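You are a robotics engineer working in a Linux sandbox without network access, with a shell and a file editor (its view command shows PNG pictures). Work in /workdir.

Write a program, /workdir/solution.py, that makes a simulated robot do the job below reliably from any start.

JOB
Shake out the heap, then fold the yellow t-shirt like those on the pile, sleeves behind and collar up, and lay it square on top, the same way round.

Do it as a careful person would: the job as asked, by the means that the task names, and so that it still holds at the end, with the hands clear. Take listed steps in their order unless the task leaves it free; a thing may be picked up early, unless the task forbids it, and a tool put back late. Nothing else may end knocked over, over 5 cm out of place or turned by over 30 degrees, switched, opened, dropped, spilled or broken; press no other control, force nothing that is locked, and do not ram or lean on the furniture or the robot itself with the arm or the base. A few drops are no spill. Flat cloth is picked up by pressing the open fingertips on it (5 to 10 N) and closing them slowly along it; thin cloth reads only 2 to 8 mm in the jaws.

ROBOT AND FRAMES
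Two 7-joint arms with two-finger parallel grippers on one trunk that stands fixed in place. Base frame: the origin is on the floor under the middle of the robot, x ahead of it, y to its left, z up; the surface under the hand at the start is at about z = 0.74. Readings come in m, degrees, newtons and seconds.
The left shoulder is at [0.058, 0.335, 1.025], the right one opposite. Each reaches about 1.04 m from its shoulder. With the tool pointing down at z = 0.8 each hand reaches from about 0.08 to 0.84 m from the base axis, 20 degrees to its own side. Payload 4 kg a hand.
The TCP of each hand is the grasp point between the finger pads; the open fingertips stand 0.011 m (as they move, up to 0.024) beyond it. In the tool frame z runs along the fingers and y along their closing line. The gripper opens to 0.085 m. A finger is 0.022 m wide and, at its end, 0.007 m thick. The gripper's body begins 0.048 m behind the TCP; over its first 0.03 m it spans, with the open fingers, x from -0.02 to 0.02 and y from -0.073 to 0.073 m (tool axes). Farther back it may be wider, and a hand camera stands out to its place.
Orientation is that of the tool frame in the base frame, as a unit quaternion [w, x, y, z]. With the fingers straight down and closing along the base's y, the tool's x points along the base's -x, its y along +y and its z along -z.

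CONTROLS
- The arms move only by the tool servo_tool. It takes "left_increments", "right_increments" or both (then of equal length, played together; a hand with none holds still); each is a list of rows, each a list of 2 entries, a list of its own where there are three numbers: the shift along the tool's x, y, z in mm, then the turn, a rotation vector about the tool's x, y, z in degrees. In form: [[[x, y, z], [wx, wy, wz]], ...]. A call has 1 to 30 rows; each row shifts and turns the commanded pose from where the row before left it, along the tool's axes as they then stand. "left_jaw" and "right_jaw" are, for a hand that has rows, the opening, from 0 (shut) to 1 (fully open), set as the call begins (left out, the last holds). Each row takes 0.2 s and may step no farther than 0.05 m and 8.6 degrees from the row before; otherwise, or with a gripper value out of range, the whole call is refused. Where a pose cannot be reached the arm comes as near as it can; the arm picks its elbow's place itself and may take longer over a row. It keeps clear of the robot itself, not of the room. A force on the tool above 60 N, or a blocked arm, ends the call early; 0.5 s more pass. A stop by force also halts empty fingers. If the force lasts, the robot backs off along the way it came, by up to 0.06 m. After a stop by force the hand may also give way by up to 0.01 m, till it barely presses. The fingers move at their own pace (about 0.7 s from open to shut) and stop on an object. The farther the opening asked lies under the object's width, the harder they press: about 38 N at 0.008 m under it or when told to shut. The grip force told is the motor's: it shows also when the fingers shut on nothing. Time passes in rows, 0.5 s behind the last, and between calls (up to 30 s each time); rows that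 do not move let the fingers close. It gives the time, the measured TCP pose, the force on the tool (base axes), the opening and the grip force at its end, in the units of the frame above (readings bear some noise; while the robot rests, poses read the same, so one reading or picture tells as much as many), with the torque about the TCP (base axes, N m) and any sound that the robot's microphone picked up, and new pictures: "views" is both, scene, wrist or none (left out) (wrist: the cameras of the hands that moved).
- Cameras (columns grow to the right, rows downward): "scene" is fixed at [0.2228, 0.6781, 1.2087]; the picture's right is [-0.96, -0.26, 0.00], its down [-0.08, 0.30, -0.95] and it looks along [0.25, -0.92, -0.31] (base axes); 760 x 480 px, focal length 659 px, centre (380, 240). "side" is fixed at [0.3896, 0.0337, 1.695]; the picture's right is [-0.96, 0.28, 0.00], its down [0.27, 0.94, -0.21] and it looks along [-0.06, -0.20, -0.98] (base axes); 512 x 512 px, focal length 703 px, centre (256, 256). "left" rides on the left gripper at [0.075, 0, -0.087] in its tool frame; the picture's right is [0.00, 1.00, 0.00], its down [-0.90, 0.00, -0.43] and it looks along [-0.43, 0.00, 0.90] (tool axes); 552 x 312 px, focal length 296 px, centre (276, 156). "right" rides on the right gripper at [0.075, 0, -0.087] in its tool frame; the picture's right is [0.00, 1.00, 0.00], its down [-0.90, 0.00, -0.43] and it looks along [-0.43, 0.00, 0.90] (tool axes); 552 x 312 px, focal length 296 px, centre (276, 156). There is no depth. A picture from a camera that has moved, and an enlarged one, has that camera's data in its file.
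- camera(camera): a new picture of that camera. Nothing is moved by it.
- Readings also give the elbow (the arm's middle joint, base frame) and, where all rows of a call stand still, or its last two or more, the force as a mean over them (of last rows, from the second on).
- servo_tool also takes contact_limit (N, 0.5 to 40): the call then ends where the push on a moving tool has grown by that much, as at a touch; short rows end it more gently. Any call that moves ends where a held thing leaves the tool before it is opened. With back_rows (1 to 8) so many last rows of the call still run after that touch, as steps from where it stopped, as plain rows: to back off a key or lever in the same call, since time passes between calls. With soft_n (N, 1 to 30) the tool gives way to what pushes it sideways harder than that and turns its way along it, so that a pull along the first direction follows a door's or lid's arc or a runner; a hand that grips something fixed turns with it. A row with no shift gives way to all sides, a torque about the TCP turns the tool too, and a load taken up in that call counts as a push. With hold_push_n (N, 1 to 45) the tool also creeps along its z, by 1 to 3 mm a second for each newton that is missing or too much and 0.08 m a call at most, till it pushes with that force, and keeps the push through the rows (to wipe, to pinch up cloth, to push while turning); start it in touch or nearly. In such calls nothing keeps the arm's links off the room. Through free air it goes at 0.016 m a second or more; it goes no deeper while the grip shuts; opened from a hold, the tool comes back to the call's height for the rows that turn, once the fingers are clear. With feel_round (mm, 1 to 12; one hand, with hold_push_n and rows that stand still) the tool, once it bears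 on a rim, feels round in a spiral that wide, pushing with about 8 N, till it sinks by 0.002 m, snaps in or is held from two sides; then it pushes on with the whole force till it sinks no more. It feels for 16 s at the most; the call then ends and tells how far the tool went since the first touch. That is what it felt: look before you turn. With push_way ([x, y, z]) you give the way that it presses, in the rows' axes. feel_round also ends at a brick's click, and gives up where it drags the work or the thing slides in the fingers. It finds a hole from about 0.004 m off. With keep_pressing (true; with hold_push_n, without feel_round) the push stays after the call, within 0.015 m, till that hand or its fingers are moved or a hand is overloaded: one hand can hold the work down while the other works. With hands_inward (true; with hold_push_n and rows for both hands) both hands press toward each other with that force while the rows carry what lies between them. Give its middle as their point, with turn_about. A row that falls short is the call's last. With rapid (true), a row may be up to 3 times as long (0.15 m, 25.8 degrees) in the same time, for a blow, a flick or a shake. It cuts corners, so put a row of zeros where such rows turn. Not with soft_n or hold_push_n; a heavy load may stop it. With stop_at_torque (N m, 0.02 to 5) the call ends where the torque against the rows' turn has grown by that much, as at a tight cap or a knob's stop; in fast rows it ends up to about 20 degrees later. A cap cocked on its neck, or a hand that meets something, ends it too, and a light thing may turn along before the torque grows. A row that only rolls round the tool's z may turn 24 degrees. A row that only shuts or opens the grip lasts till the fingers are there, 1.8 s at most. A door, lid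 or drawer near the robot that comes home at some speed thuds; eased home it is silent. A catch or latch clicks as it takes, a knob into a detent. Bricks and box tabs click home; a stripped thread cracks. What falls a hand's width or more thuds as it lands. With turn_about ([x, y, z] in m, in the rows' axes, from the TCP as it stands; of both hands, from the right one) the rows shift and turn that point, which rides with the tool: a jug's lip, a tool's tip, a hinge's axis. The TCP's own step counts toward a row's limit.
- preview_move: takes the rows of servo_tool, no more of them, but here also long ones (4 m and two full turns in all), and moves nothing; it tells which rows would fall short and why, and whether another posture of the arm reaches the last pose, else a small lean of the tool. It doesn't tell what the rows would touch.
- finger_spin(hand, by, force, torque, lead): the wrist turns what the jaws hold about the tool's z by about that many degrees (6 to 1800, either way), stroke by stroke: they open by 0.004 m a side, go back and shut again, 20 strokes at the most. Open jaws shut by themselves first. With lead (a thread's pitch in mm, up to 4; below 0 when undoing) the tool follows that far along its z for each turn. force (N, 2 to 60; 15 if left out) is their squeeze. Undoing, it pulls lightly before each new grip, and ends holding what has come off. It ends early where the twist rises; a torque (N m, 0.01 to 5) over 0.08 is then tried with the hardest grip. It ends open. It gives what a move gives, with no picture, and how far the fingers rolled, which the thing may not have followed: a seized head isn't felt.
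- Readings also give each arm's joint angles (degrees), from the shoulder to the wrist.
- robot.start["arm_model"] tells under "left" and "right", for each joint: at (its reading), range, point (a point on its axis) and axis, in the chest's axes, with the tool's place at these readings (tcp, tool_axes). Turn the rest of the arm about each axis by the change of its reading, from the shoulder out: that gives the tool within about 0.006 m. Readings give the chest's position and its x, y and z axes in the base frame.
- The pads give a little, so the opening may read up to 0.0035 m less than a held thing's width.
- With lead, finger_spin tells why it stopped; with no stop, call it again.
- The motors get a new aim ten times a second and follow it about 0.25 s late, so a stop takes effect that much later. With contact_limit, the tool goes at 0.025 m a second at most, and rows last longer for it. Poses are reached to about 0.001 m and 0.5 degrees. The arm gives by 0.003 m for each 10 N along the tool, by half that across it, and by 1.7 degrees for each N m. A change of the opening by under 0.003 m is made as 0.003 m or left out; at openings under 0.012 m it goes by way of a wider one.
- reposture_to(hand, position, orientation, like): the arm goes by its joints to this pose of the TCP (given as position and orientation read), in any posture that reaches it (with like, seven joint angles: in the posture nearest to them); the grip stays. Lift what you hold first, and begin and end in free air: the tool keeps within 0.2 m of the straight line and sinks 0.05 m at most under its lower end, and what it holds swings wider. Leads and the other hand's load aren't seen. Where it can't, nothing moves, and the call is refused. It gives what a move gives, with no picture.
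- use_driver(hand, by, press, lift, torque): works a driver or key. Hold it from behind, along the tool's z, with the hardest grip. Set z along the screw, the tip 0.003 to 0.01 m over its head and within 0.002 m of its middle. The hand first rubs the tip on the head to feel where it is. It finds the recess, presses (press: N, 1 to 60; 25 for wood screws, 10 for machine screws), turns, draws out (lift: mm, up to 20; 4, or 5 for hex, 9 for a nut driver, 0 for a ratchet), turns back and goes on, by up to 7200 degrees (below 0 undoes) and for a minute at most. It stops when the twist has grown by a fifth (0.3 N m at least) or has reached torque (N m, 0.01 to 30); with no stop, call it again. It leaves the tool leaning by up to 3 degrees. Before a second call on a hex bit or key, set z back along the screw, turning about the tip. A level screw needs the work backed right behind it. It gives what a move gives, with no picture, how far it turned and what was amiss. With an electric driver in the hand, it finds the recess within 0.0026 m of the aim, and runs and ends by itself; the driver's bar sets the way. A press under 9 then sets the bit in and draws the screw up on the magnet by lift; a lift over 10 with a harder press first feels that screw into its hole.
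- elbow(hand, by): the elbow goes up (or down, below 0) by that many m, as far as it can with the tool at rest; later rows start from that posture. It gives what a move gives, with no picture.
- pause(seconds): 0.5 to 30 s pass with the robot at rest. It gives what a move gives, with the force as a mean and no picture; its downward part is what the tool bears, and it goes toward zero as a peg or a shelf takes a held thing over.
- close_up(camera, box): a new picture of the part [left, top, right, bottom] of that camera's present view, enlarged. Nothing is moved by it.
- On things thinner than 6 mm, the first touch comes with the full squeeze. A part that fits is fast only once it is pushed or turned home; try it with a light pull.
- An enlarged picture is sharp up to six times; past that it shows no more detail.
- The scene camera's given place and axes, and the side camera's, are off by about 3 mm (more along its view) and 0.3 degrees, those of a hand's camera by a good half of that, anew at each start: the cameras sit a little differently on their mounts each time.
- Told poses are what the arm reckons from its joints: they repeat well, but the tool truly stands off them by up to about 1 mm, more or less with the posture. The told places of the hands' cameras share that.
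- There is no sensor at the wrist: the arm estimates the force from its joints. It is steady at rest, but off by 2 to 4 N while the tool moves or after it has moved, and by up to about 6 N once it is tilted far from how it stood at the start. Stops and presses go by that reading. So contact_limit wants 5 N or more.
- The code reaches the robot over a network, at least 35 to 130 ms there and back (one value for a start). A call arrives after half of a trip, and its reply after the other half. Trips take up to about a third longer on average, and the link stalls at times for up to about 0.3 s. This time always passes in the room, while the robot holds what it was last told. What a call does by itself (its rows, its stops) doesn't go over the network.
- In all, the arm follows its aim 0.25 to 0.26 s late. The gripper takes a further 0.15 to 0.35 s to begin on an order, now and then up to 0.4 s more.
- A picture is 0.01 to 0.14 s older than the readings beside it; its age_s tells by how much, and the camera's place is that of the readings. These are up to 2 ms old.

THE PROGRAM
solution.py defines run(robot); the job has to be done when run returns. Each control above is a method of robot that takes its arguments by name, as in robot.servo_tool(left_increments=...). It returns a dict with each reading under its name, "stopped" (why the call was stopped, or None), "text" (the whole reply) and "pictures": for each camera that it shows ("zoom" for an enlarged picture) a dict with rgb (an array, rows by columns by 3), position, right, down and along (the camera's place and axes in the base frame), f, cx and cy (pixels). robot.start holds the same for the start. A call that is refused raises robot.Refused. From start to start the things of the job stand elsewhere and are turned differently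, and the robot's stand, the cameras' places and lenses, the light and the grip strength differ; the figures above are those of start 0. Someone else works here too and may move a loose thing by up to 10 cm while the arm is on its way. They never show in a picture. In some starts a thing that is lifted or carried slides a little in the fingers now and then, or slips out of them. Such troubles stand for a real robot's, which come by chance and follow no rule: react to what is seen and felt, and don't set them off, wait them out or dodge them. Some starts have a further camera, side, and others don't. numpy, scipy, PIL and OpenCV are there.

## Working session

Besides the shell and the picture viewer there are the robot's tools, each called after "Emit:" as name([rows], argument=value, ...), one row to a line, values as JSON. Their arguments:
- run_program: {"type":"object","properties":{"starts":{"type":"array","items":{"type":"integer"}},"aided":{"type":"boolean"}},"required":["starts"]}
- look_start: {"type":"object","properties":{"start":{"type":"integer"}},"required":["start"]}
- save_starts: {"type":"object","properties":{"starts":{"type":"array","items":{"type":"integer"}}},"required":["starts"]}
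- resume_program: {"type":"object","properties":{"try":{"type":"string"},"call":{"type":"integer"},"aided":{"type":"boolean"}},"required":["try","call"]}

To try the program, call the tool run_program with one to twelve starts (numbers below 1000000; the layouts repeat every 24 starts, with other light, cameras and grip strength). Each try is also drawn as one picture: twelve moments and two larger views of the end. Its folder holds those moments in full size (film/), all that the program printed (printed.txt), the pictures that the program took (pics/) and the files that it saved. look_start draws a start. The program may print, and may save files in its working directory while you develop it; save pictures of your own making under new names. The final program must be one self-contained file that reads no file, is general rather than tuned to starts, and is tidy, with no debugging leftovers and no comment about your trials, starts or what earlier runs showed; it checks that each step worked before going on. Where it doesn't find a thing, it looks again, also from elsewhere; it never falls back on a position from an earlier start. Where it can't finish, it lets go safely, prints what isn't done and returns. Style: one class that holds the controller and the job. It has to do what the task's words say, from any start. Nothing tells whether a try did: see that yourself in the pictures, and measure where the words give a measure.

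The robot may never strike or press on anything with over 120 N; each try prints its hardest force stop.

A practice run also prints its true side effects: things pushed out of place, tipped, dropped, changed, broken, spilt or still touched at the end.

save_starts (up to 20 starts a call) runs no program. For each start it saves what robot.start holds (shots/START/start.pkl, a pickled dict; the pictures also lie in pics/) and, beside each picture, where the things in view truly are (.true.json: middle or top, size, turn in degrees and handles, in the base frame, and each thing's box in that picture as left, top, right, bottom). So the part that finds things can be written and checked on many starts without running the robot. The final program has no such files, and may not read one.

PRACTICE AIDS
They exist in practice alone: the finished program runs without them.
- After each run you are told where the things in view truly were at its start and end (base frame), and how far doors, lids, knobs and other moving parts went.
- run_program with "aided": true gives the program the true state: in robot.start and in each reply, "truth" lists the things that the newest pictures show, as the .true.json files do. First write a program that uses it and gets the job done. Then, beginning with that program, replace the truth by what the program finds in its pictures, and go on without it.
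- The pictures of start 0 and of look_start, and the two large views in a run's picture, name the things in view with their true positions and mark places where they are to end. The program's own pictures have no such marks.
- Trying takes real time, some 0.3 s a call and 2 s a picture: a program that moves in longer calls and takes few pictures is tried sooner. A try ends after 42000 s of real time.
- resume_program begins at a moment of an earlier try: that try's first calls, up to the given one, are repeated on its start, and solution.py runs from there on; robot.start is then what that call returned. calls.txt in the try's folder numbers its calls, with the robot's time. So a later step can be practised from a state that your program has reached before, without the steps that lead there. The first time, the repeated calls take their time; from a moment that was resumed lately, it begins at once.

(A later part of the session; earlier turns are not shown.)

```bash
cd /workdir; cat src/a_head.py src/b_motion.py
```

```text
"""Shake out a heaped t-shirt, fold it like the ones on the pile and lay it on top."""
import contextlib
import itertools
from typing import NamedTuple

import cv2
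import numpy as np
from scipy import ndimage, optimize
from scipy.spatial.transform import Rotation

LEFT, RIGHT = HANDS = ("left", "right")
OTHER = {LEFT: RIGHT, RIGHT: LEFT}
SIDE = {LEFT: 1.0, RIGHT: -1.0}
SHOULDER = {hand: np.array([0.058, 0.335 * SIDE[hand], 1.025]) for hand in HANDS}
UPPER_ARM, FOREARM, HAND_LENGTH = 0.421, 0.314, 0.334
ELBOW_UP = [0, 3, -8, 57, 0, 100, -8]
FINGERS_DOWN = Rotation.from_quat([0, 1, 0, 0])
HAND_BALLS = np.array([     # x, y, z in the tool's axes and radius of balls that enclose the hand and its camera
    [0, 0, 0.005, 0.018], [0, 0.03, -0.03, 0.025], [0, -0.03, -0.03, 0.025], [0, 0.038, -0.07, 0.028], [0, -0.038, -0.07, 0.028],
    [0, 0, -0.11, 0.045], [0, 0, -0.16, 0.05], [0, 0, -0.21, 0.055], [0, 0, -0.26, 0.055], [0, 0, -0.31, 0.06],
    [0.075, 0.028, -0.1, 0.03], [0.075, -0.028, -0.1, 0.03]])

TABLE_Z = 0.74
TIP = 0.024                 # shut fingertips beyond the TCP
OPEN = 0.085
CELL = 0.002                # cell size of the maps seen from above
MAP = np.stack(np.meshgrid(np.arange(1.06, 0.12, -CELL), np.arange(1.0, -0.9, -CELL), indexing="ij"), -1)

FARTHEST = 0.965            # how far from its shoulder a hand still works on the table
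FARTHEST_RAISED = 0.995     # ... and on the pile or in the air
EMPTY = 0.0005              # shut fingers that read less than this hold nothing
THIN = 0.0013               # ... less than this, no more than an edge
ALL_LAYERS = 0.0055         # ... and less than this at the crease, not the folded sides
PUSH = 7.0                  # force of the fingertips on the cloth in a pinch
SPREAD_BITE = 0.03          # opening of the fingers for a pinch: to shake the shirt out,
SIDE_BITE = 0.026           # ... to fold a side,
HALF_BITE = 0.03            # ... to fold it in half
CREASE_BITE = 0.038         # ... and to carry it by its crease
CORNER_INSET = 0.017        # how far inside a corner of the cloth it is pinched
CREASE_INSET = 0.018        # how far from its ends the crease is pinched
MOST_LEAN = 28              # a hand that leans farther shoves a side along instead of turning it over
HEM_ALLOWANCE = -0.004      # how far beyond the pile's edge a side is creased at the hem
ARMHOLE_ALLOWANCE = 0.005   # ... and at the armhole
LONE_TUCK = 0.008           # how much farther in it is creased by one hand alone, as it then bulges between the grips
MOST_EXCESS = 0.017         # what sticks out farther than this beyond the pile's edge is folded in once more
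SLEEVE_GRIP = 0.022         # how far beyond the body a sleeve is pinched at the most
SIDE_STROKE = 0.012         # how far the opened fingers stroke a folded side flat
SHOULDER_INSET = 0.006      # how far inside the edge of a shoulder the outer finger stands
MOST_DRAW = 0.12            # how far the shirt may be drawn along by its shoulders before it is folded in half
UPPER_SHARE = 0.53          # the share of the shirt's length that shows on top when it is folded
DRAG = 0.025                # how far the folded shirt is drawn along as it is laid on the pile
ATTEMPTS = 6                # how often the job is begun at the most,
LAST_ATTEMPT = 650          # ... up to what time on the robot's clock,
LAST_SPREAD = 900           # ... and up to what time the shirt is shaken and spread
SLACK = 0.002               # how much more overhang passes in a second attempt, and again in a third

SHIRT_WIDTH, SHIRT_LENGTH, SLEEVE_SPAN, COLLAR_WIDTH = 0.285, 0.385, 0.445, 0.09
ARMHOLE = 0.09              # from the collar's end of the shirt down to the middle of the armhole
SUN_TO_COLLAR = 0.09        # from the sun of the print up to where the shoulders meet the collar
KNIT_SKEW = 0.05            # the slope by which the knit hangs askew


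class Setback(Exception):
    """A step did not come off; the shirt has to be looked at anew."""


class GiveUp(Exception):
    """The job cannot be finished."""


MISHAPS = (Setback, ValueError, IndexError, TypeError)      # the last three arise where a picture holds nothing to measure


class Plan(NamedTuple):
    """By hand: where it pinches, where it takes the cloth, its turn from the line of the pair and its tilt in the pinch."""
    points: dict
    goals: dict
    twist: dict
    tilts: dict


def unit(v):
    v = np.asarray(v, float)
    return v / (np.linalg.norm(v) + 1e-12)


def across(v):
    """The plane vector v turned a quarter turn to the left."""
    return np.array([-v[1], v[0]])


def distance(a, b):
    return float(np.linalg.norm(np.asarray(a) - b))


def heading(v):
    return float(np.degrees(np.arctan2(v[1], v[0])))


def bearing(points):
    """How far the line between the two hands' points is turned from lying crosswise before the robot."""
    return heading(-across(points[LEFT] - points[RIGHT])) if len(points) == 2 else 0.0


def reach(hand, point):
    return distance(point, SHOULDER[hand][:2])


def effort(points):
    """How awkward it is for the hands to work at their points: far out, cramped or one behind the other."""
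    reaches = np.array([reach(hand, point) for hand, point in points.items()])
    strain = (reaches / 0.8) ** 6 + (0.28 / reaches) ** 4 + 100 * np.maximum(reaches + 0.02 - FARTHEST, 0)
    return float(strain.sum() + (bearing(points) / 80) ** 2)


def least_effort(points):
    """The effort at two points, whichever hand takes which."""
    return min(effort(dict(zip(hands, points))) for hands in (HANDS, HANDS[::-1]))


def direction(degrees):
    return np.array([np.cos(np.radians(degrees)), np.sin(np.radians(degrees))])


def above(xy, height):
    """The place so high over a point of the table."""
    return np.array([xy[0], xy[1], TABLE_Z + height])


def disc(radius):
    size = 2 * int(round(radius / CELL)) + 1
    return cv2.getStructuringElement(cv2.MORPH_ELLIPSE, (size, size))


def morph(mask, operation, radius):
    return cv2.morphologyEx(mask.astype(np.uint8), operation, disc(radius)) > 0


def blobs(mask, least_area):
    """The connected parts of a map mask, largest first."""
    count, labels, stats, _ = cv2.connectedComponentsWithStats(mask.astype(np.uint8))
    order = sorted(range(1, count), key=lambda i: -stats[i, cv2.CC_STAT_AREA])
    return [labels == i for i in order if stats[i, cv2.CC_STAT_AREA] * CELL ** 2 >= least_area]


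def area(mask):
    return float(mask.sum()) * CELL ** 2


def cell_of(xy):
    """Row and column of plane points in the maps."""
    return (MAP[0, 0] - np.asarray(xy)) / CELL


def outline(mask):
    contours, _ = cv2.findContours(mask.astype(np.uint8), cv2.RETR_EXTERNAL, cv2.CHAIN_APPROX_NONE)
    cells = max(contours, key=len)[:, 0]
    return MAP[cells[:, 1], cells[:, 0]]


def sample(values, places):
    """A map's values at plane points."""
    return ndimage.map_coordinates(values, np.moveaxis(cell_of(places), -1, 0), order=1, mode="nearest")


def tip(mask, way, depth=0.035):
    """The middle of the part of a mask that reaches farthest along a direction."""
    end = mask & (MAP @ way > (MAP[mask] @ way).max() - depth)
    return MAP[max(blobs(end, 0), key=lambda part: (MAP[part] @ way).max())].mean(0)


class Rectangle(NamedTuple):
    """A shirt's place on the table; up points to its collar."""
    middle: np.ndarray
    up: np.ndarray
    length: float
    width: float

    def local(self, points):
        return (points - self.middle) @ self.up, (points - self.middle) @ across(self.up)

    def point(self, along, aside):
        return self.middle + self.up * along + across(self.up) * aside

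    def points(self, pairs):
        return self.point(pairs[:, :1], pairs[:, 1:])

    def corners(self):
        return self.points(np.array([(1, 1), (1, -1), (-1, -1), (-1, 1)]) * (self.length / 2, self.width / 2))

    def outside(self, points):
        """How far points lie beyond the edges."""
        along, aside = self.local(points)
        return np.maximum(abs(along) - self.length / 2, abs(aside) - self.width / 2)


def end_of(mask, frame, aside):
    """How far along a frame a mask reaches under the whole width of a finger that stands so far aside."""
    along, offset = frame.local(MAP[mask])
    return min(along[abs(offset - aside - shift) < 0.003].max() for shift in (-0.008, 0, 0.008))


def hem_grips(mask, frame):
    """The points to pinch in the left and the right corner of a shirt's hem."""
    near_hem = mask & (frame.local(MAP)[0] < 0.05 - frame.length / 2)
    return [tip(near_hem, unit(outward - frame.up), 0.006) + 0.008 * frame.up - 0.012 * outward
            for outward in (across(frame.up), -across(frame.up))]


def side_grips(mask, frame, side):
    """The two points by which a side of a shirt that lies spread out is folded: on the sleeve and in the hem's corner."""
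    along, aside = frame.local(MAP[mask])
    corner, _ = frame.local(tip(mask, unit(side * across(frame.up) - frame.up), 0.006))
    return [frame.point(at, side * min((side * aside[abs(along - at) < 0.008]).max() - SIDE_BITE / 2, frame.width / 2 + SLEEVE_GRIP))
            for at in (frame.length / 2 - ARMHOLE, corner + 0.012)]


def shoulder_grips(mask, frame, depth):
    """Two places so deep inside the shoulders of a shirt whose sides are folded, as (along, aside) in its frame."""
    along, aside = frame.local(MAP[mask])
    top, half, grips = frame.length / 2, frame.width / 2, []
    for side in (1, -1):
        edge = min((side * aside[abs(top - along - below) < 0.003]).max() for below in (0.045, 0.06))
        out = side * np.clip(edge - 0.018, half - 0.03, half - 0.016)
        grips.append((np.clip(end_of(mask, frame, out), top - 0.04, top - 0.018) - depth, out))
    return np.array(grips)


def jut(mask, frame):
    """How far anything sticks out sideways beyond the flanks of a mask."""
    along, aside = frame.local(MAP[mask])
    rows = [aside[abs(along - at) < CELL] for at in np.arange(along.min(), along.max(), CELL)]
    flanks = np.array([(row.max(), -row.min()) for row in rows])
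    return float((flanks.max(0) - np.median(flanks, axis=0)).max())


def fit_rectangle(mask, up):
    """The rectangle that the outline of a mask follows; up is roughly the way of its length."""
    points, middle = outline(mask), MAP[mask].mean(0)
    for _ in range(4):
        along, aside = (points - middle) @ up, (points - middle) @ across(up)
        flanks = [(abs(along) < 0.32 * np.ptp(along)) & (aside * sign > 0) for sign in (1, -1)]
        ends = [(abs(aside) < 0.065) & (along * sign > 0.35 * np.ptp(along)) for sign in (1, -1)]
        if min(part.sum() for part in flanks + ends) < 3:
            raise Setback("the outline is no rectangle")
        slants = [np.polyfit(along[side], aside[side], 1)[0] for side in flanks]
        if np.ptp(along) < 0.3:
            slants.append(-np.polyfit(aside[ends[1]], along[ends[1]], 1)[0])
        left, right = np.median(aside[flanks[0]]), np.median(aside[flanks[1]])
        top, bottom = along[ends[0]].max(), np.percentile(along[ends[1]], 25)
        middle = middle + up * (top + bottom) / 2 + across(up) * (left + right) / 2
        up = unit(up + across(up) * np.mean(slants))
    return Rectangle(middle, up, top - bottom, left - right)


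class Folder:
    """The controller of the two arms and the job that they do."""

    def __init__(self, robot):
        self.robot = robot
        self.reading = robot.start
        self.aim = {}
        self.yaw = {hand: 180.0 * SIDE[hand] for hand in HANDS}
        self.holding = set()
        self.twist = {}
        self.chance = np.random.default_rng(0)
        self.near = self.far = self.left_end = self.right_end = self.on_table = None
        self.pile = self.pile_top = self.pile_print = self.work_y = self.flat_places = None
        self.take_measured_poses(HANDS)

    # ------------------------------------------------------------------ moving the arms

    def take_measured_poses(self, hands):
        for hand in hands:
            w, x, y, z = self.reading[hand + "_orientation"]
            self.aim[hand] = (np.array(self.reading[hand + "_position"]), Rotation.from_quat([x, y, z, w]))

    def tips(self, hand):
        """Where the shut fingertips are aimed."""
        position, rotation = self.aim[hand]
        return position + rotation.apply([0, 0, TIP])

    @staticmethod
    def attitude(hand, place, yaw, tilt=(0, 0)):
        """Fingers down, turned by yaw; their tips lean by the plane vector tilt (degrees), and out or in as far as reach needs."""
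        offset = np.asarray(place) - SHOULDER[hand]
        outward, leans = unit(offset[:2]), np.radians(np.arange(-200, 400) * 0.2)
        tilts = np.radians(tilt) + leans[:, None] * outward
        angles = np.linalg.norm(tilts, axis=1)
        wrists = offset - HAND_LENGTH * np.c_[tilts * np.sinc(angles / np.pi)[:, None], -np.cos(angles)]
        span = np.linalg.norm(wrists, axis=1)
        bend = np.arccos(np.clip((span ** 2 + FOREARM ** 2 - UPPER_ARM ** 2) / (2 * span * FOREARM), -1, 1))
        kink = np.arctan2(wrists[:, 2], wrists[:, :2] @ outward) - bend + np.pi / 2 - tilts @ outward
        strain = np.maximum(span - 0.715, 0) + np.maximum(0.27 - span, 0) + 0.1 * np.maximum(kink - np.radians(106), 0)
        x, y = tilts[np.argmin(strain + 1e-4 * abs(leans))]
        return Rotation.from_rotvec([y, -x, 0]) * Rotation.from_euler("z", yaw, degrees=True) * FINGERS_DOWN

    @staticmethod
    def clearance(poses):
        """The gap between the two arms with their hands at these TCP poses."""
        balls = []
        for hand, (position, rotation) in poses.items():
            wrist = position + rotation.apply([0, 0, TIP - HAND_LENGTH])
            line, span = unit(wrist - SHOULDER[hand]), distance(wrist, SHOULDER[hand])
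            ahead = min((UPPER_ARM ** 2 - FOREARM ** 2 + span ** 2) / (2 * span), UPPER_ARM)
            elbow = SHOULDER[hand] + line * ahead + unit([0, 0, 1] - line * line[2]) * np.sqrt(UPPER_ARM ** 2 - ahead ** 2)
            arm = np.r_[np.linspace(wrist, elbow, 6), np.linspace(elbow, SHOULDER[hand], 6)]
            balls.append((np.r_[position + rotation.apply(HAND_BALLS[:, :3]), arm], np.r_[HAND_BALLS[:, 3], np.full(len(arm), 0.06)]))
        (first, first_radii), (second, second_radii) = balls
        return float((np.linalg.norm(first[:, None] - second, axis=-1) - first_radii[:, None] - second_radii).min())

    def leeway(self, position, rotation):
        """The gap from the body of a hand at this TCP pose to the wall behind the table, and to the pile unless it works there."""
        middles, radii = position + rotation.apply(HAND_BALLS[1:, :3]), HAND_BALLS[1:, 3]
        gaps = self.far - middles[:, 0]
        if self.pile.outside((position + rotation.apply([0, 0, TIP]))[:2]) > 0.042:
            gaps = np.minimum(gaps, np.maximum(middles[:, 2] - self.pile_top, self.pile.outside(middles[:, :2])))
        return float((gaps - radii).min())

    def send(self, poses, jaws=None, **options):
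< truncated lines 321-341 >
... 0.02:
                return False
        return True

    def stand(self, hands, rows, jaws=None, **options):
        return self.send({hand: [self.aim[hand]] * rows for hand in hands}, jaws, **options)

    def travel(self, routes, step=0.04, jaws=None, **options):
        """Move the fingertips together through their stations, each (place, yaw or None[, tilt])."""
        rapid = step > 0.045
        most_turn, most_shift = (np.radians(16.0), 0.145) if rapid else (np.radians(8.5), 0.049)
        poses, yaws = {hand: [self.aim[hand]] for hand in routes}, dict(self.yaw)
        for stations in zip(*routes.values()):
            legs = {}
            for hand, (place, yaw, *tilt) in zip(routes, stations):
                position, rotation = poses[hand][-1]
                start = position + rotation.apply([0, 0, TIP])
                yaw = yaws[hand] if yaw is None else yaw
                deviation = (rotation * self.attitude(hand, start, yaws[hand]).inv()).as_rotvec()
                legs[hand] = (start, np.asarray(place, float), yaws[hand], yaw, np.array(tilt[0] if tilt else (0, 0)), deviation)
                yaws[hand] = yaw
            count = max(1, *(int(np.ceil(distance(leg[0], leg[1]) / step - 1e-6)) for leg in legs.values()))
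            while True:
                rows = {hand: [self.pose_on_leg(hand, leg, (i + 1) / count) for i in range(count)] for hand, leg in legs.items()}
                pairs = [pair for hand in routes for pair in zip(poses[hand][-1:] + rows[hand], rows[hand])]
                if all((a[1].inv() * b[1]).magnitude() <= most_turn and distance(a[0], b[0]) <= most_shift for a, b in pairs):
                    break
                count += 1
                if count > 90:
                    raise Setback("a hand cannot be led that way")
            for hand in routes:
                poses[hand] += rows[hand]
        least = min(self.clearance(self.aim) - 0.002, 0.0)
        if any(self.clearance({**self.aim, **dict(zip(poses, row))}) < least for row in zip(*poses.values())):
            raise Setback("the arms would meet")
        self.yaw = yaws
        if rapid:
            options["rapid"] = True
        return self.send({hand: sequence[1:] for hand, sequence in poses.items()}, jaws, **options)

    def pose_on_leg(self, hand, leg, share):
        start, end, first_yaw, last_yaw, tilt, deviation = leg
        place = start + (end - start) * share
        rotation = self.attitude(hand, place, first_yaw + (last_yaw - first_yaw) * share, tilt * share)
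        rotation = Rotation.from_rotvec(deviation * (1 - share)) * rotation
        return place - rotation.apply([0, 0, TIP]), rotation

    def withdraw(self, shift=0.0):
        """Raise the empty hands high over the table, elbows up and wrists in the middle of their range."""
        for hand in HANDS:
            position, rotation = self.aim[hand]
            if position[2] < TABLE_Z + 0.15:
                self.send({hand: [(position + [0, 0, rise], rotation) for rise in (0.04, 0.08, 0.12)]}, {hand: OPEN})
        for hand in sorted(HANDS, key=lambda hand: -SIDE[hand] * self.aim[hand][0][1]):
            place = np.array([0.434, 0.28 * SIDE[hand] + shift, 1.31])
            if distance(self.tips(hand), place) < 0.005:
                continue
            self.yaw[hand] = 180.0 * SIDE[hand]
            rotation = self.attitude(hand, place, self.yaw[hand], (35, 0))
            x, y, z, w = rotation.as_quat()
            self.reading = self.robot.reposture_to(hand=hand, position=(place - rotation.apply([0, 0, TIP])).tolist(),
                                                   orientation=[w, x, y, z], like=ELBOW_UP)
            self.take_measured_poses([hand])

    def approach(self, routes, jaws):
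        """Move the empty hands quickly along their routes; if an arm is in the way, once more from high over the table."""
        for _ in range(2):
            with contextlib.suppress(Setback):
                if self.travel(routes, 0.1, jaws):
                    return
            self.withdraw()
        raise Setback("a hand does not get to its place")

    def raise_elbows(self):
        """Bring an elbow that has sagged toward the other arm back up over its own."""
        for hand in HANDS:
            position, rotation = self.aim[hand]
            wrist = position + rotation.apply([0, 0, TIP - HAND_LENGTH])
            outward = SIDE[hand] * across(unit((wrist - SHOULDER[hand])[:2]))
            if (self.reading[hand + "_elbow"] - SHOULDER[hand])[:2] @ outward < -0.07:
                with contextlib.suppress(self.robot.Refused):
                    self.reading = self.robot.elbow(hand=hand, by=0.1)

    @staticmethod
    def park_pose(hand, y):
        """Where a hand waits while the other works about this far to the side."""
        return np.array([0.36, SIDE[hand] * np.clip(0.5 + SIDE[hand] * y, 0.33, 0.75), 1.06]), 160.0 * SIDE[hand]

    # ------------------------------------------------------------------ handling cloth

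    def is_empty(self, hand):
        return self.reading[hand + "_width"] < EMPTY

    def check_hold(self):
        if any(self.is_empty(hand) for hand in self.holding):
            raise Setback("the cloth is not in the fingers")

    def stations(self, points, height, tilts=None, twist=None):
        """A station for each hand over its point. A pair turns with the line between its points and splays when close.

        With tilts, the fingertips stay level.
        """
        result = {}
        for hand, point in points.items():
            yaw, tilt = bearing(points) + (twist or self.twist)[hand], np.array(tilts[hand] if tilts else (0, 0), float)
            if len(points) == 2:
                inward = points[OTHER[hand]] - point
                axis = direction(yaw) if tilts else unit(inward)
                splay = np.clip((0.25 - np.linalg.norm(inward)) * 160, 0, 18) * np.clip(1.4 * unit(inward) @ axis, -1, 1)
                tilt += axis * np.sign(splay) * max(abs(splay) - max(np.sign(splay) * tilt @ axis, 0), 0)
            result[hand] = (above(point, height[hand] if isinstance(height, dict) else height), yaw, tilt)
        return result

    def lead(self, course, step=0.04):
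        """Move the hands through a course of (points, height[, tilts])."""
        stations = [self.stations(*moment) for moment in course]
        arrived = self.travel({hand: [each[hand] for each in stations] for hand in stations[0]}, step)
        self.check_hold()
        if not arrived:
            raise Setback("a move was cut short")

    @staticmethod
    def level_stance(hand, point, closing):
        """A closing direction near the given one, and a tilt, that reach a point with both fingertips level."""
        changes, leans = (grid.ravel() for grid in np.meshgrid(np.arange(-90, 91, 10), np.arange(-60, 61, 3), indexing="ij"))
        free = direction(heading(closing) + changes + 90)
        fingers = np.c_[(free * np.sin(np.radians(leans))).T, -np.cos(np.radians(leans))]
        span = np.linalg.norm(above(point, 0) - SHOULDER[hand] - HAND_LENGTH * fingers, axis=1)
        costs = np.where((span > 0.27) & (span < 0.713), abs(changes) + abs(leans) + leans ** 2 / 60, np.inf)
        best = np.argmin(costs)
        if np.isinf(costs[best]):
            raise Setback("the cloth is out of reach")
        return heading(closing) + changes[best], free[:, best] * leans[best]

    def plan_grips(self, points, closing, goals):
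        """Twists and tilts for a pinch that leave the wrists room to go on to the goals, and the arms room beside each other."""
        choices, tilts = {}, {}
        for hand, point in points.items():
            line, tilts[hand] = self.level_stance(hand, point, closing)

            def strain(twist):
                return max(abs(twist + bearing(at) - 178 * SIDE[hand] - heading(at[hand] - SHOULDER[hand][:2])) for at in (points, goals))

            twists = sorted((line - 90 - bearing(points) + 180 * k for k in range(-4, 5)), key=strain)
            if strain(twists[0]) > 160 or reach(hand, goals[hand]) > (FARTHEST_RAISED if self.pile.outside(goals[hand]) < 0 else FARTHEST):
                raise Setback("a hand cannot get from the cloth to its goal")
            choices[hand] = twists[:2 if strain(twists[1]) < 160 else 1]

        def poses(*moment):
            turns = {hand: (place, self.attitude(hand, place, *rest)) for hand, (place, *rest) in self.stations(*moment).items()}
            return {hand: (place - turn.apply([0, 0, TIP]), turn) for hand, (place, turn) in turns.items()}

        def gap(twist):
            moments = [poses(points, 0.0, tilts, twist), poses(points, 0.15, tilts, twist), poses(goals, 0.05, None, twist)]
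            gaps = [self.leeway(*pose) + 0.004 for moment in moments for pose in moment.values()]
            gaps += [self.clearance(moment) for moment in moments if len(moment) == 2]
            return min(gaps + [0.03])

        twist = max((dict(zip(choices, pair)) for pair in itertools.product(*choices.values())), key=gap)
        if gap(twist) < 0.006:
            raise Setback("the arms have no room")
        return twist, tilts

    def share_out(self, points, closing, goals):
        """Which hand takes which of one or two points to its goal, as a Plan; None if the arms cannot."""
        options = [(dict(zip(hands, points)), dict(zip(hands, goals))) for hands in itertools.permutations(HANDS, len(points))]
        for option in sorted(options, key=lambda option: sum(map(effort, option))):
            if max(abs(bearing(at)) for at in option) < 110:
                with contextlib.suppress(Setback):
                    return Plan(*option, *self.plan_grips(option[0], closing, option[1]))
        return None

    def nudge(self, shifts, jaws=None):
        """Shift the fingertips by one offset a row from where they are, turning the hands only as far as reach needs."""
        poses = {}
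        for hand, rows in shifts.items():
            start, rotation = self.tips(hand), self.aim[hand][1]
            fingers = rotation.apply([0, 0, 1])
            tilt = unit(fingers[:2]) * np.degrees(np.arccos(min(-fingers[2], 1)))
            relative = self.attitude(hand, start, 0, tilt).inv() * rotation
            turns = [self.attitude(hand, start + shift, 0, tilt) * relative for shift in rows]
            poses[hand] = [(start + shift - turn.apply([0, 0, TIP]), turn) for shift, turn in zip(rows, turns)]
        self.send(poses, jaws)

    def pinch(self, plan, bite, inside, height=0.004, least=THIN):
        """Press each hand's open fingertips on the cloth at its point and shut them.

        A hand that gets less than the least thickness tries again, wider and nearer to the point inside. Returns the points that are held.
        """
        points, _, self.twist, tilts = plan
        routes = {hand: [station] for hand, station in self.stations(points, height + 0.1, tilts).items()}
        for hand in set(HANDS) - set(points):
            routes[hand] = [self.park_pose(hand, points[OTHER[hand]][1])]
        self.approach(routes, dict.fromkeys(points, bite))
        if len(points) == 2:
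            self.raise_elbows()
        self.lead([(points, height + rise, tilts) for rise in (0.03, 0.01, 0.0)])
        points, empty = dict(points), list(points)
        for attempt in range(3):
            if attempt:
                steps = {hand: 0.011 * unit(inside - points[hand]) for hand in empty}
                points.update({hand: points[hand] + step for hand, step in steps.items()})
                hop = (0, 0.02), (0, 0.03), (1, 0.03), (1, 0.02), (1, 0.01), (1, 0.004)
                self.nudge({hand: [np.r_[step * share, rise] for share, rise in hop] for hand, step in steps.items()},
                           dict.fromkeys(empty, bite + 0.01 * attempt))
            self.stand(empty, 3, hold_push_n=PUSH)
            self.stand(empty, 2, dict.fromkeys(empty, 0.0), hold_push_n=PUSH)
            empty = [hand for hand in empty if self.reading[hand + "_width"] < least]
            if not empty:
                break
        self.holding = set(points)
        self.check_hold()
        return points

    def let_go(self, stroke=(0, 0), opening=0.018):
        """Open the fingers, stroke the pinched bit flat along a plane vector and rise."""
        hands = sorted(self.holding)
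        self.holding = set()
        if hands:
            self.stand(hands, 2, dict.fromkeys(hands, opening))
            shifts = [np.r_[stroke, 0] / 2, *(np.r_[stroke, rise] for rise in (0, 0.02, 0.055, 0.09))]
            self.nudge(dict.fromkeys(hands, shifts))

    def put_down(self):
        """Lay whatever is still in the fingers on the free part of the table, let go and withdraw."""
        hands = [hand for hand in sorted(self.holding) if not self.is_empty(hand)]
        places = {hand: self.tips(hand) for hand in hands}
        if hands and max(place[2] for place in places.values()) > TABLE_Z + 0.04:
            shift = np.array([self.near + 0.22, self.work_y]) - np.mean(list(places.values()), axis=0)[:2]
            with contextlib.suppress(Setback):
                for hand in set(HANDS).difference(hands):
                    self.travel({hand: [(self.tips(hand) + [0, 0, 0.08], None), self.park_pose(hand, self.work_y)]}, 0.1, {hand: OPEN})
            with contextlib.suppress(Setback):
                self.travel({hand: [(np.r_[place[:2], max(place[2], TABLE_Z + 0.45)], None),
                                    (above(place[:2] + shift + [0.08, 0], 0.45), None),
                                    (above(place[:2] + shift - [0.08, 0], 0.03), None)] for hand, place in places.items()})
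        self.let_go(opening=0.04)
        self.withdraw()

    def shake(self, depth=0.11, times=2):
        strokes = {hand: [(self.aim[hand][0] - [0, 0, depth], self.aim[hand][1]), self.aim[hand]] * times
                   for hand in sorted(self.holding)}
        self.send(strokes, rapid=True)
        self.check_hold()

    def stretch(self, most, slack=0.012):
        """Draw the two hands apart until the cloth between them is taut. Returns the span to hold it with.

        A stop far short of the widest span counts only when it comes a second time in the same place.
        """
        def widen(span, **options):
            left, right = self.tips(LEFT), self.tips(RIGHT)
            way = unit(left - right) * (span - distance(left, right)) / 2
            return self.travel({LEFT: [(left + way, None)], RIGHT: [(right - way, None)]}, 0.005, **options)

        span = 0.0
        while True:
            taut = not widen(max(most, distance(self.tips(LEFT), self.tips(RIGHT)) + 0.004), contact_limit=5.0)
            self.check_hold()
            before, span = span, distance(self.tips(LEFT), self.tips(RIGHT)) - slack * taut
            if not taut or span > most - 0.08 or span < before + 0.02:
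                return span
            widen(span - slack)
```

```bash
cd /workdir; cat src/c_vision.py
```

```text
    # ------------------------------------------------------------------ seeing

    @staticmethod
    def from_above(picture, z):
        """A hand camera's picture as a map of the plane at height z, and where that map is valid."""
        offset = np.dstack([MAP, np.full(MAP.shape[:2], z)]) - picture["position"]
        depth = np.maximum(offset @ picture["along"], 1e-3)
        u, v = offset @ picture["right"] / depth, offset @ picture["down"] / depth
        column, row = picture["cx"] + picture["f"] * u - 0.5, picture["cy"] + picture["f"] * v - 0.5
        rows, columns = picture["rgb"].shape[:2]
        seen = (column >= 0) & (column <= columns - 1) & (row >= 0) & (row <= rows - 1)
        seen &= ~((v > 0.135) & (abs(u) > 0.32) & (abs(u) < 0.48 + 1.45 * (v - 0.135)))
        pixels_per_cell = CELL * picture["f"] / (picture["position"][2] - z)
        smooth = cv2.GaussianBlur(picture["rgb"], (0, 0), 0.35 * pixels_per_cell)
        return cv2.remap(smooth, column.astype(np.float32), row.astype(np.float32), cv2.INTER_LINEAR), seen

    def classify(self, picture, z=TABLE_Z + 0.004):
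        """Maps of the wood, the yellow cloth and the blue and white of the print."""
        image, seen = self.from_above(picture, z)
        log = np.log(cv2.GaussianBlur(image.astype(np.float32), (0, 0), 0.6) + 2)
        warm, yellowness, light = log[..., 0] - log[..., 1], log[..., 1] - log[..., 2], log[..., 1]
        cloth = seen & (yellowness > 0.6) & (light > np.log(30))
        if area(cloth) < 0.002:
            raise Setback("no cloth in view")
        around = seen & morph(cloth, cv2.MORPH_DILATE, 0.08) & ~morph(cloth, cv2.MORPH_DILATE, 0.02) & (yellowness > 0.08)
        if area(around) < 0.002:
            raise Setback("no table in view")
        wood_warm, wood_yellowness, wood_light = (np.median(channel[around]) for channel in (warm, yellowness, light))
        warm, yellowness, light = warm - wood_warm, yellowness - wood_yellowness, light - wood_light
        maps = {
            "yellow": (yellowness > 0.55 * np.median(yellowness[cloth])) & (light > -1.3),
            "blue": (warm < -0.3) & (yellowness < 0),
            "white": (light > 0.42) & (warm < -0.04) & (yellowness < 0.2),
            "wood": (abs(warm) < 0.085) & (yellowness > -0.12) & (yellowness < 0.25),
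        }
        return {"seen": seen, "image": image, "light": light, **{name: mask & seen for name, mask in maps.items()}}

    def picture_from(self, hand, station):
        """A picture by one hand's camera, with the other hand out of the way."""
        self.approach({hand: [station], OTHER[hand]: [self.park_pose(OTHER[hand], station[0][1])]}, dict.fromkeys(HANDS, OPEN))
        self.stand([hand], 1, views="wrist")
        return self.reading["pictures"][hand]

    def enlarge(self, hand, picture, points, z):
        """A close-up of the part of a picture in which these points of the plane at height z lie."""
        offset = np.c_[points, np.full(len(points), z)] - picture["position"]
        pixels = picture["f"] * np.c_[offset @ picture["right"], offset @ picture["down"]] / (offset @ picture["along"])[:, None]
        pixels += [picture["cx"], picture["cy"]]
        full = np.array(picture["rgb"].shape[1::-1])
        size = full * np.clip(((np.ptp(pixels, axis=0) + 16) / full).max(), 0.3, 1)
        corner = np.clip((pixels.min(0) + pixels.max(0) - size) / 2, 0, full - size)
        box = [int(value) for value in (*corner, *(corner + size))]
        return self.robot.close_up(camera=hand, box=box)["pictures"]["zoom"]

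    def survey(self):
        """Find the table and the pile, and choose the places for shaking out and folding."""
        for shift in (0.0, -0.15, 0.15):
            self.withdraw(shift)
            self.stand(HANDS, 1, dict.fromkeys(HANDS, OPEN), views="wrist")
            pictures = [self.reading["pictures"][hand] for hand in HANDS]
            with contextlib.suppress(Setback):
                self.find_table([self.classify(picture) for picture in pictures])
                self.find_pile(pictures)
                self.choose_places()
                return
        raise GiveUp("the table with the pile of folded shirts is not to be seen")

    def find_table(self, views):
        x, y = MAP[..., 0], MAP[..., 1]
        seen = views[0]["seen"] | views[1]["seen"]
        yellow = views[0]["yellow"] | views[1]["yellow"]
        top = views[0]["wood"] | views[1]["wood"] | yellow
        known = seen & (top | ~morph(yellow, cv2.MORPH_DILATE, 0.06))
        row, column = np.median(np.argwhere(morph(yellow, cv2.MORPH_OPEN, 0.01)), axis=0).astype(int)

        def extent(window, axis, middle):
            share = (top & window).sum(axis) / np.maximum((known & window).sum(axis), 1)
            gaps = np.flatnonzero(ndimage.median_filter(share, 5) < 0.5)
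            return gaps[gaps < middle].max(initial=0), gaps[gaps > middle].min(initial=len(share) - 1)

        self.far, self.near = x[extent(abs(y - y[row, column]) < 0.4, 1, row), 0]
        self.left_end, self.right_end = y[0, extent((x > self.near + 0.02) & (x < self.near + 0.28), 0, column)]
        self.on_table = (x > self.near) & (x < self.far) & (y > self.right_end) & (y < self.left_end)

    def find_sun(self, pictures, z):
        """The round white spot of the print on the pile, as a point of the plane at height z."""
        best, best_score = None, 0.15
        for view in (self.classify(picture, z) for picture in pictures):
            board = ~view["wood"] & ~view["yellow"] & ~view["white"] & view["seen"] & (view["light"] < 0.1)
            for spot in blobs(morph(view["white"] & (view["light"] > 0.62) & self.on_table, cv2.MORPH_OPEN, 0.008), 0.0008):
                middle = MAP[spot].mean(0)
                around = np.linalg.norm(MAP - middle, axis=-1)
                radius = np.sqrt(area(spot) / np.pi)
                roundness = spot[around < radius].mean()
                cloth = (view["yellow"] | view["blue"])[(around > radius + 0.008) & (around < radius + 0.036)].mean()
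                score = roundness ** 4 * cloth ** 2 * min(4 * board[(around > 0.1) & (around < 0.14)].mean(), 1)
                if score > best_score:
                    best, best_score = middle, score
        if best is None:
            raise Setback("no print shows on the pile")
        return best

    def find_print(self, picture, z):
        """The print on top of the pile: its sun, the way from the waves up to the sun, and the waves' area."""
        sun = self.find_sun([picture], z)
        view = self.classify(picture, z)
        waves = morph(view["blue"], cv2.MORPH_OPEN, 0.008) & (np.linalg.norm(MAP - sun, axis=-1) < 0.058)
        if area(waves) < 0.0005:
            raise Setback("no print shows on the pile")
        return sun, unit(sun - MAP[waves].mean(0)), area(waves)

    def picture_over(self, point, hand=None):
        """A picture straight down on a point."""
        hand = hand or (LEFT if point[1] > 0.1 else RIGHT)
        return self.picture_from(hand, (np.array([point[0] - 0.04, point[1], 1.15]), 180.0 * SIDE[hand], (22, 0)))

    def find_pile(self, overviews):
        """Find the pile in pictures of the whole table, and its height from two nearer ones."""
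        z = TABLE_Z + 0.04
        rough = self.find_sun(overviews, z)
        hand = LEFT if rough[1] > 0.1 else RIGHT
        aside = np.array([0, 0.16 if rough[1] < SHOULDER[hand][1] else -0.16])
        pictures = [self.picture_over(point, hand) for point in (rough + aside, rough)]
        suns = [self.find_sun([picture], z) for picture in pictures]
        slopes = [(sun - picture["position"][:2]) / (z - picture["position"][2]) for sun, picture in zip(suns, pictures)]
        parallax = slopes[0] - slopes[1]
        self.pile_top = z + (suns[1] - suns[0]) @ parallax / (parallax @ parallax)
        self.measure_pile(pictures[1])

    def measure_pile(self, picture):
        """The pile's place, turn and size, from the outlines of its shirts and of the board under them."""
        sun, up, waves = self.find_print(picture, self.pile_top)
        view = self.classify(picture, TABLE_Z + 0.008)
        raised = ~view["wood"] & view["seen"] & self.on_table & (np.linalg.norm(MAP - sun - 0.03 * up, axis=-1) < 0.19)
        raised = morph(ndimage.binary_fill_holes(morph(raised, cv2.MORPH_OPEN, 0.002)), cv2.MORPH_OPEN, 0.006)
        parts = blobs(raised & (abs((MAP - sun) @ across(up)) < 0.13), 0.02)
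        if not parts:
            raise Setback("the pile has no clear outline")
        board = fit_rectangle(parts[0], up)
        shirts = morph(self.classify(picture, self.pile_top - 0.012)["yellow"], cv2.MORPH_OPEN, 0.004) & (board.outside(MAP) < 0)
        along, aside = board.local(MAP[shirts])
        middle = board.point((along.max() + along.min()) / 2, (aside.max() + aside.min()) / 2)
        pile = Rectangle((middle + board.middle) / 2, board.up, np.ptp(along) + CELL, np.ptp(aside) + CELL)
        if distance(middle, board.middle) > 0.02 or self.pile and max(pile.length - self.pile.length, pile.width - self.pile.width) > 0.015:
            raise Setback("the pile has no clear outline")
        self.pile, self.pile_print = pile, (sun, up, waves)

    def look_at_pile(self):
        """Measure the pile anew, from straight above if it has been moved."""
        for _ in range(3):
            before = self.pile.middle
            self.measure_pile(self.picture_over(before))
            if distance(self.pile.middle, before) < 0.04:
                return

    def look(self):
        """See the shirt from above, first in the whole table and then enlarged."""
        for y in (self.work_y, self.left_end - 0.25, self.right_end + 0.25):
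            hand = LEFT if y > 0 else RIGHT
            place = np.array([max(self.near + 0.075, 0.32), np.clip(y, SHOULDER[hand][1] - 0.22, SHOULDER[hand][1] + 0.22), 1.32])
            with contextlib.suppress(Setback):
                picture = self.picture_from(hand, (place, 180.0 * SIDE[hand], (30, 0)))
                whole = self.find_shirt(picture)
                return self.find_shirt(self.enlarge(hand, picture, outline(whole["shirt"]), TABLE_Z))
        raise Setback("the shirt is not to be seen on the table")

    def find_shirt(self, picture):
        view = self.classify(picture)
        camera = picture["position"]
        shift = (self.pile.middle - camera[:2]) * (self.pile_top - TABLE_Z) / (camera[2] - self.pile_top)
        pile = (self.pile.outside(MAP) < 0.02) | (self.pile.outside(MAP - shift) < 0.012)
        room = morph(self.on_table, cv2.MORPH_DILATE, 0.02) & ~pile
        yellow = morph(view["yellow"] & room, cv2.MORPH_OPEN, 0.002)
        inner = morph(self.on_table, cv2.MORPH_ERODE, 0.006) & ~morph(pile, cv2.MORPH_DILATE, 0.016)
        printed = view["blue"] & morph(yellow, cv2.MORPH_DILATE, 0.04) | view["white"] & morph(yellow, cv2.MORPH_CLOSE, 0.07)
        printed = morph(printed & inner, cv2.MORPH_OPEN, 0.004)
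        parts = blobs(ndimage.binary_fill_holes(morph(yellow | printed, cv2.MORPH_CLOSE, 0.004)), 0.012)
        if not parts:
            raise Setback("the shirt is not in view")
        return {**view, "shirt": parts[0], "blue": view["blue"] & parts[0], "white": view["white"] & parts[0]}

    def find_hem(self, view):
        """The shirt as a rectangle from its hem up, if a straight edge between two square corners shows; of several, the stitched one."""
        rim, cloth = outline(view["shirt"]), MAP[view["shirt"]]
        best, best_seam = None, -np.inf
        for up in map(direction, np.arange(0, 360, 3)):
            depth, aside = rim @ up - (rim @ up).min(), rim @ across(up)
            bands = [cloth[abs(cloth @ up - (rim @ up).min() - at) < CELL] @ across(up) for at in (0.04, 0.06, 0.08, 0.1)]
            if not all(len(band) and abs(np.ptp(band) - SHIRT_WIDTH) < 0.025 for band in bands):
                continue
            lefts, rights = np.array([(band.max(), band.min()) for band in bands]).T
            left, right = np.median(lefts), np.median(rights)
            edge = (aside < left - 0.03) & (aside > right + 0.03) & (depth < 0.1)
            if max(np.ptp(lefts), np.ptp(rights)) > 0.015 or edge.sum() * CELL < 0.55 * SHIRT_WIDTH or depth[edge].max() > 0.03:
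                continue
            if abs(depth[edge] - np.polyval(np.polyfit(aside[edge], depth[edge], 2), aside[edge])).max() > 0.007:
                continue
            up = unit(up - across(up) * np.polyfit(aside[edge], depth[edge], 1)[0])
            seam = self.seam_depth(view, rim[edge], up)
            if seam > best_seam:
                band = cloth[abs(cloth @ up - np.median(rim[edge] @ up) - 0.06) < 0.02] @ across(up)
                start = up * np.median(rim[edge] @ up) + across(up) * band.mean()
                length = ((rim - start) @ up).max()
                best, best_seam = Rectangle(start + up * length / 2, up, length, left - right), seam
        return best

    def find_stitched_edge(self, view):
        """The points to pinch at the ends of a long, straight, stitched stretch of the outline: the hem of a shirt in disorder."""
        rim = outline(view["shirt"])
        corners = [(np.argmin(np.linalg.norm(rim - point - CORNER_INSET * way, axis=1)), point)
                   for point, way, _ in self.free_corners(view)]
        best, best_seam = None, 0.038
        for (first, left), (last, right) in itertools.permutations(corners, 2):
            edge = np.roll(rim, -first, axis=0)[:(last - first) % len(rim) + 1]
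            inward = across(unit(edge[-1] - edge[0]))
            if 0.15 < distance(edge[0], edge[-1]) < 0.32 and abs((edge - edge[0]) @ inward).max() < 0.025:
                seam = self.seam_depth(view, edge[len(edge) // 8:-len(edge) // 8], inward)
                if seam > best_seam:
                    best, best_seam = [left, right], seam
        return best

    @staticmethod
    def find_collar(view, shirt):
        """The two tips of the collar on a shirt that lies spread out."""
        rim = outline(view["shirt"])
        along, aside = shirt.local(rim)
        return np.array([rim[np.argmax(along - (abs(side * aside - 0.055) > 0.04))] for side in (1, -1)])

    @staticmethod
    def seam_depth(view, edge, inward):
        """How much darker than its surroundings a line of stitches along an edge is."""
        places = edge[:, None] + np.arange(0.004, 0.031, 0.001)[:, None] * inward
        profile = np.median(sample(view["light"], places), axis=0)
        return float((np.minimum(profile[:-8], profile[8:]) - profile[4:-4]).max())

    @staticmethod
    def is_smooth(view, packet):
        """Whether the chest of a folded shirt is free of the shadows that wrinkles or a flopped collar cast."""
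        along, aside = packet.local(MAP)
        chest = morph(view["yellow"], cv2.MORPH_ERODE, 0.006) & (along > 0) & (along < packet.length / 2 - 0.035) & (abs(aside) < 0.06)
        return (cv2.morphologyEx(view["light"], cv2.MORPH_BLACKHAT, disc(0.012))[chest] > 0.25).mean() < 0.05

    @staticmethod
    def find_corners(shirt):
        """The jutting corners of the outline, each as (point, outward direction, sharpness)."""
        rim = ndimage.gaussian_filter1d(outline(shirt), 1.0, axis=0, mode="wrap")
        before, after = (np.roll(rim, shift, axis=0) - rim for shift in (11, -11))
        outward = -(before + after) / 2
        height = np.linalg.norm(outward, axis=1)
        filled = sample(ndimage.uniform_filter(shirt.astype(float), 17), rim)
        sharpness = height * (filled < 0.45)
        peaks = (sharpness == ndimage.maximum_filter1d(sharpness, 21, mode="wrap")) & (sharpness > 0.008)
        return [(rim[i], unit(outward[i]), sharpness[i]) for i in np.flatnonzero(peaks)]

    def free_corners(self, view):
        """The corners of the outline that the fingers can get at, each as (point to pinch, outward direction, sharpness)."""
        return [(point - CORNER_INSET * way, way, sharpness) for point, way, sharpness in self.find_corners(view["shirt"])
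                if self.pile.outside(point) > 0.035 and self.near + 0.005 < point[0] < self.far - 0.06]

    @staticmethod
    def follow(frame, before, after, kept):
        """Where a frame on the shirt has gone, judged by the part of its old outline that was left alone."""
        gap = (ndimage.distance_transform_edt(~after) - ndimage.distance_transform_edt(after) + 1) * CELL
        rim = outline(before)
        along, aside = frame.local(rim[kept(*frame.local(rim))])

        def moved(change):
            return frame._replace(middle=frame.middle + change[:2], up=direction(heading(frame.up) + 300 * change[2]))

        def misfit(change):
            return np.r_[sample(gap, moved(change).point(along[:, None], aside[:, None])), change]

        def slopes(change):
            return np.array([misfit(change + step) - misfit(change - step) for step in 0.001 * np.eye(3)]).T / 0.002

        fit = optimize.least_squares(misfit, np.zeros(3), slopes, loss="soft_l1", f_scale=0.002, x_scale=0.01)
        if np.median(abs(fit.fun)) > 0.005:
            raise Setback("the shirt has lost its shape")
        return moved(fit.x)
```

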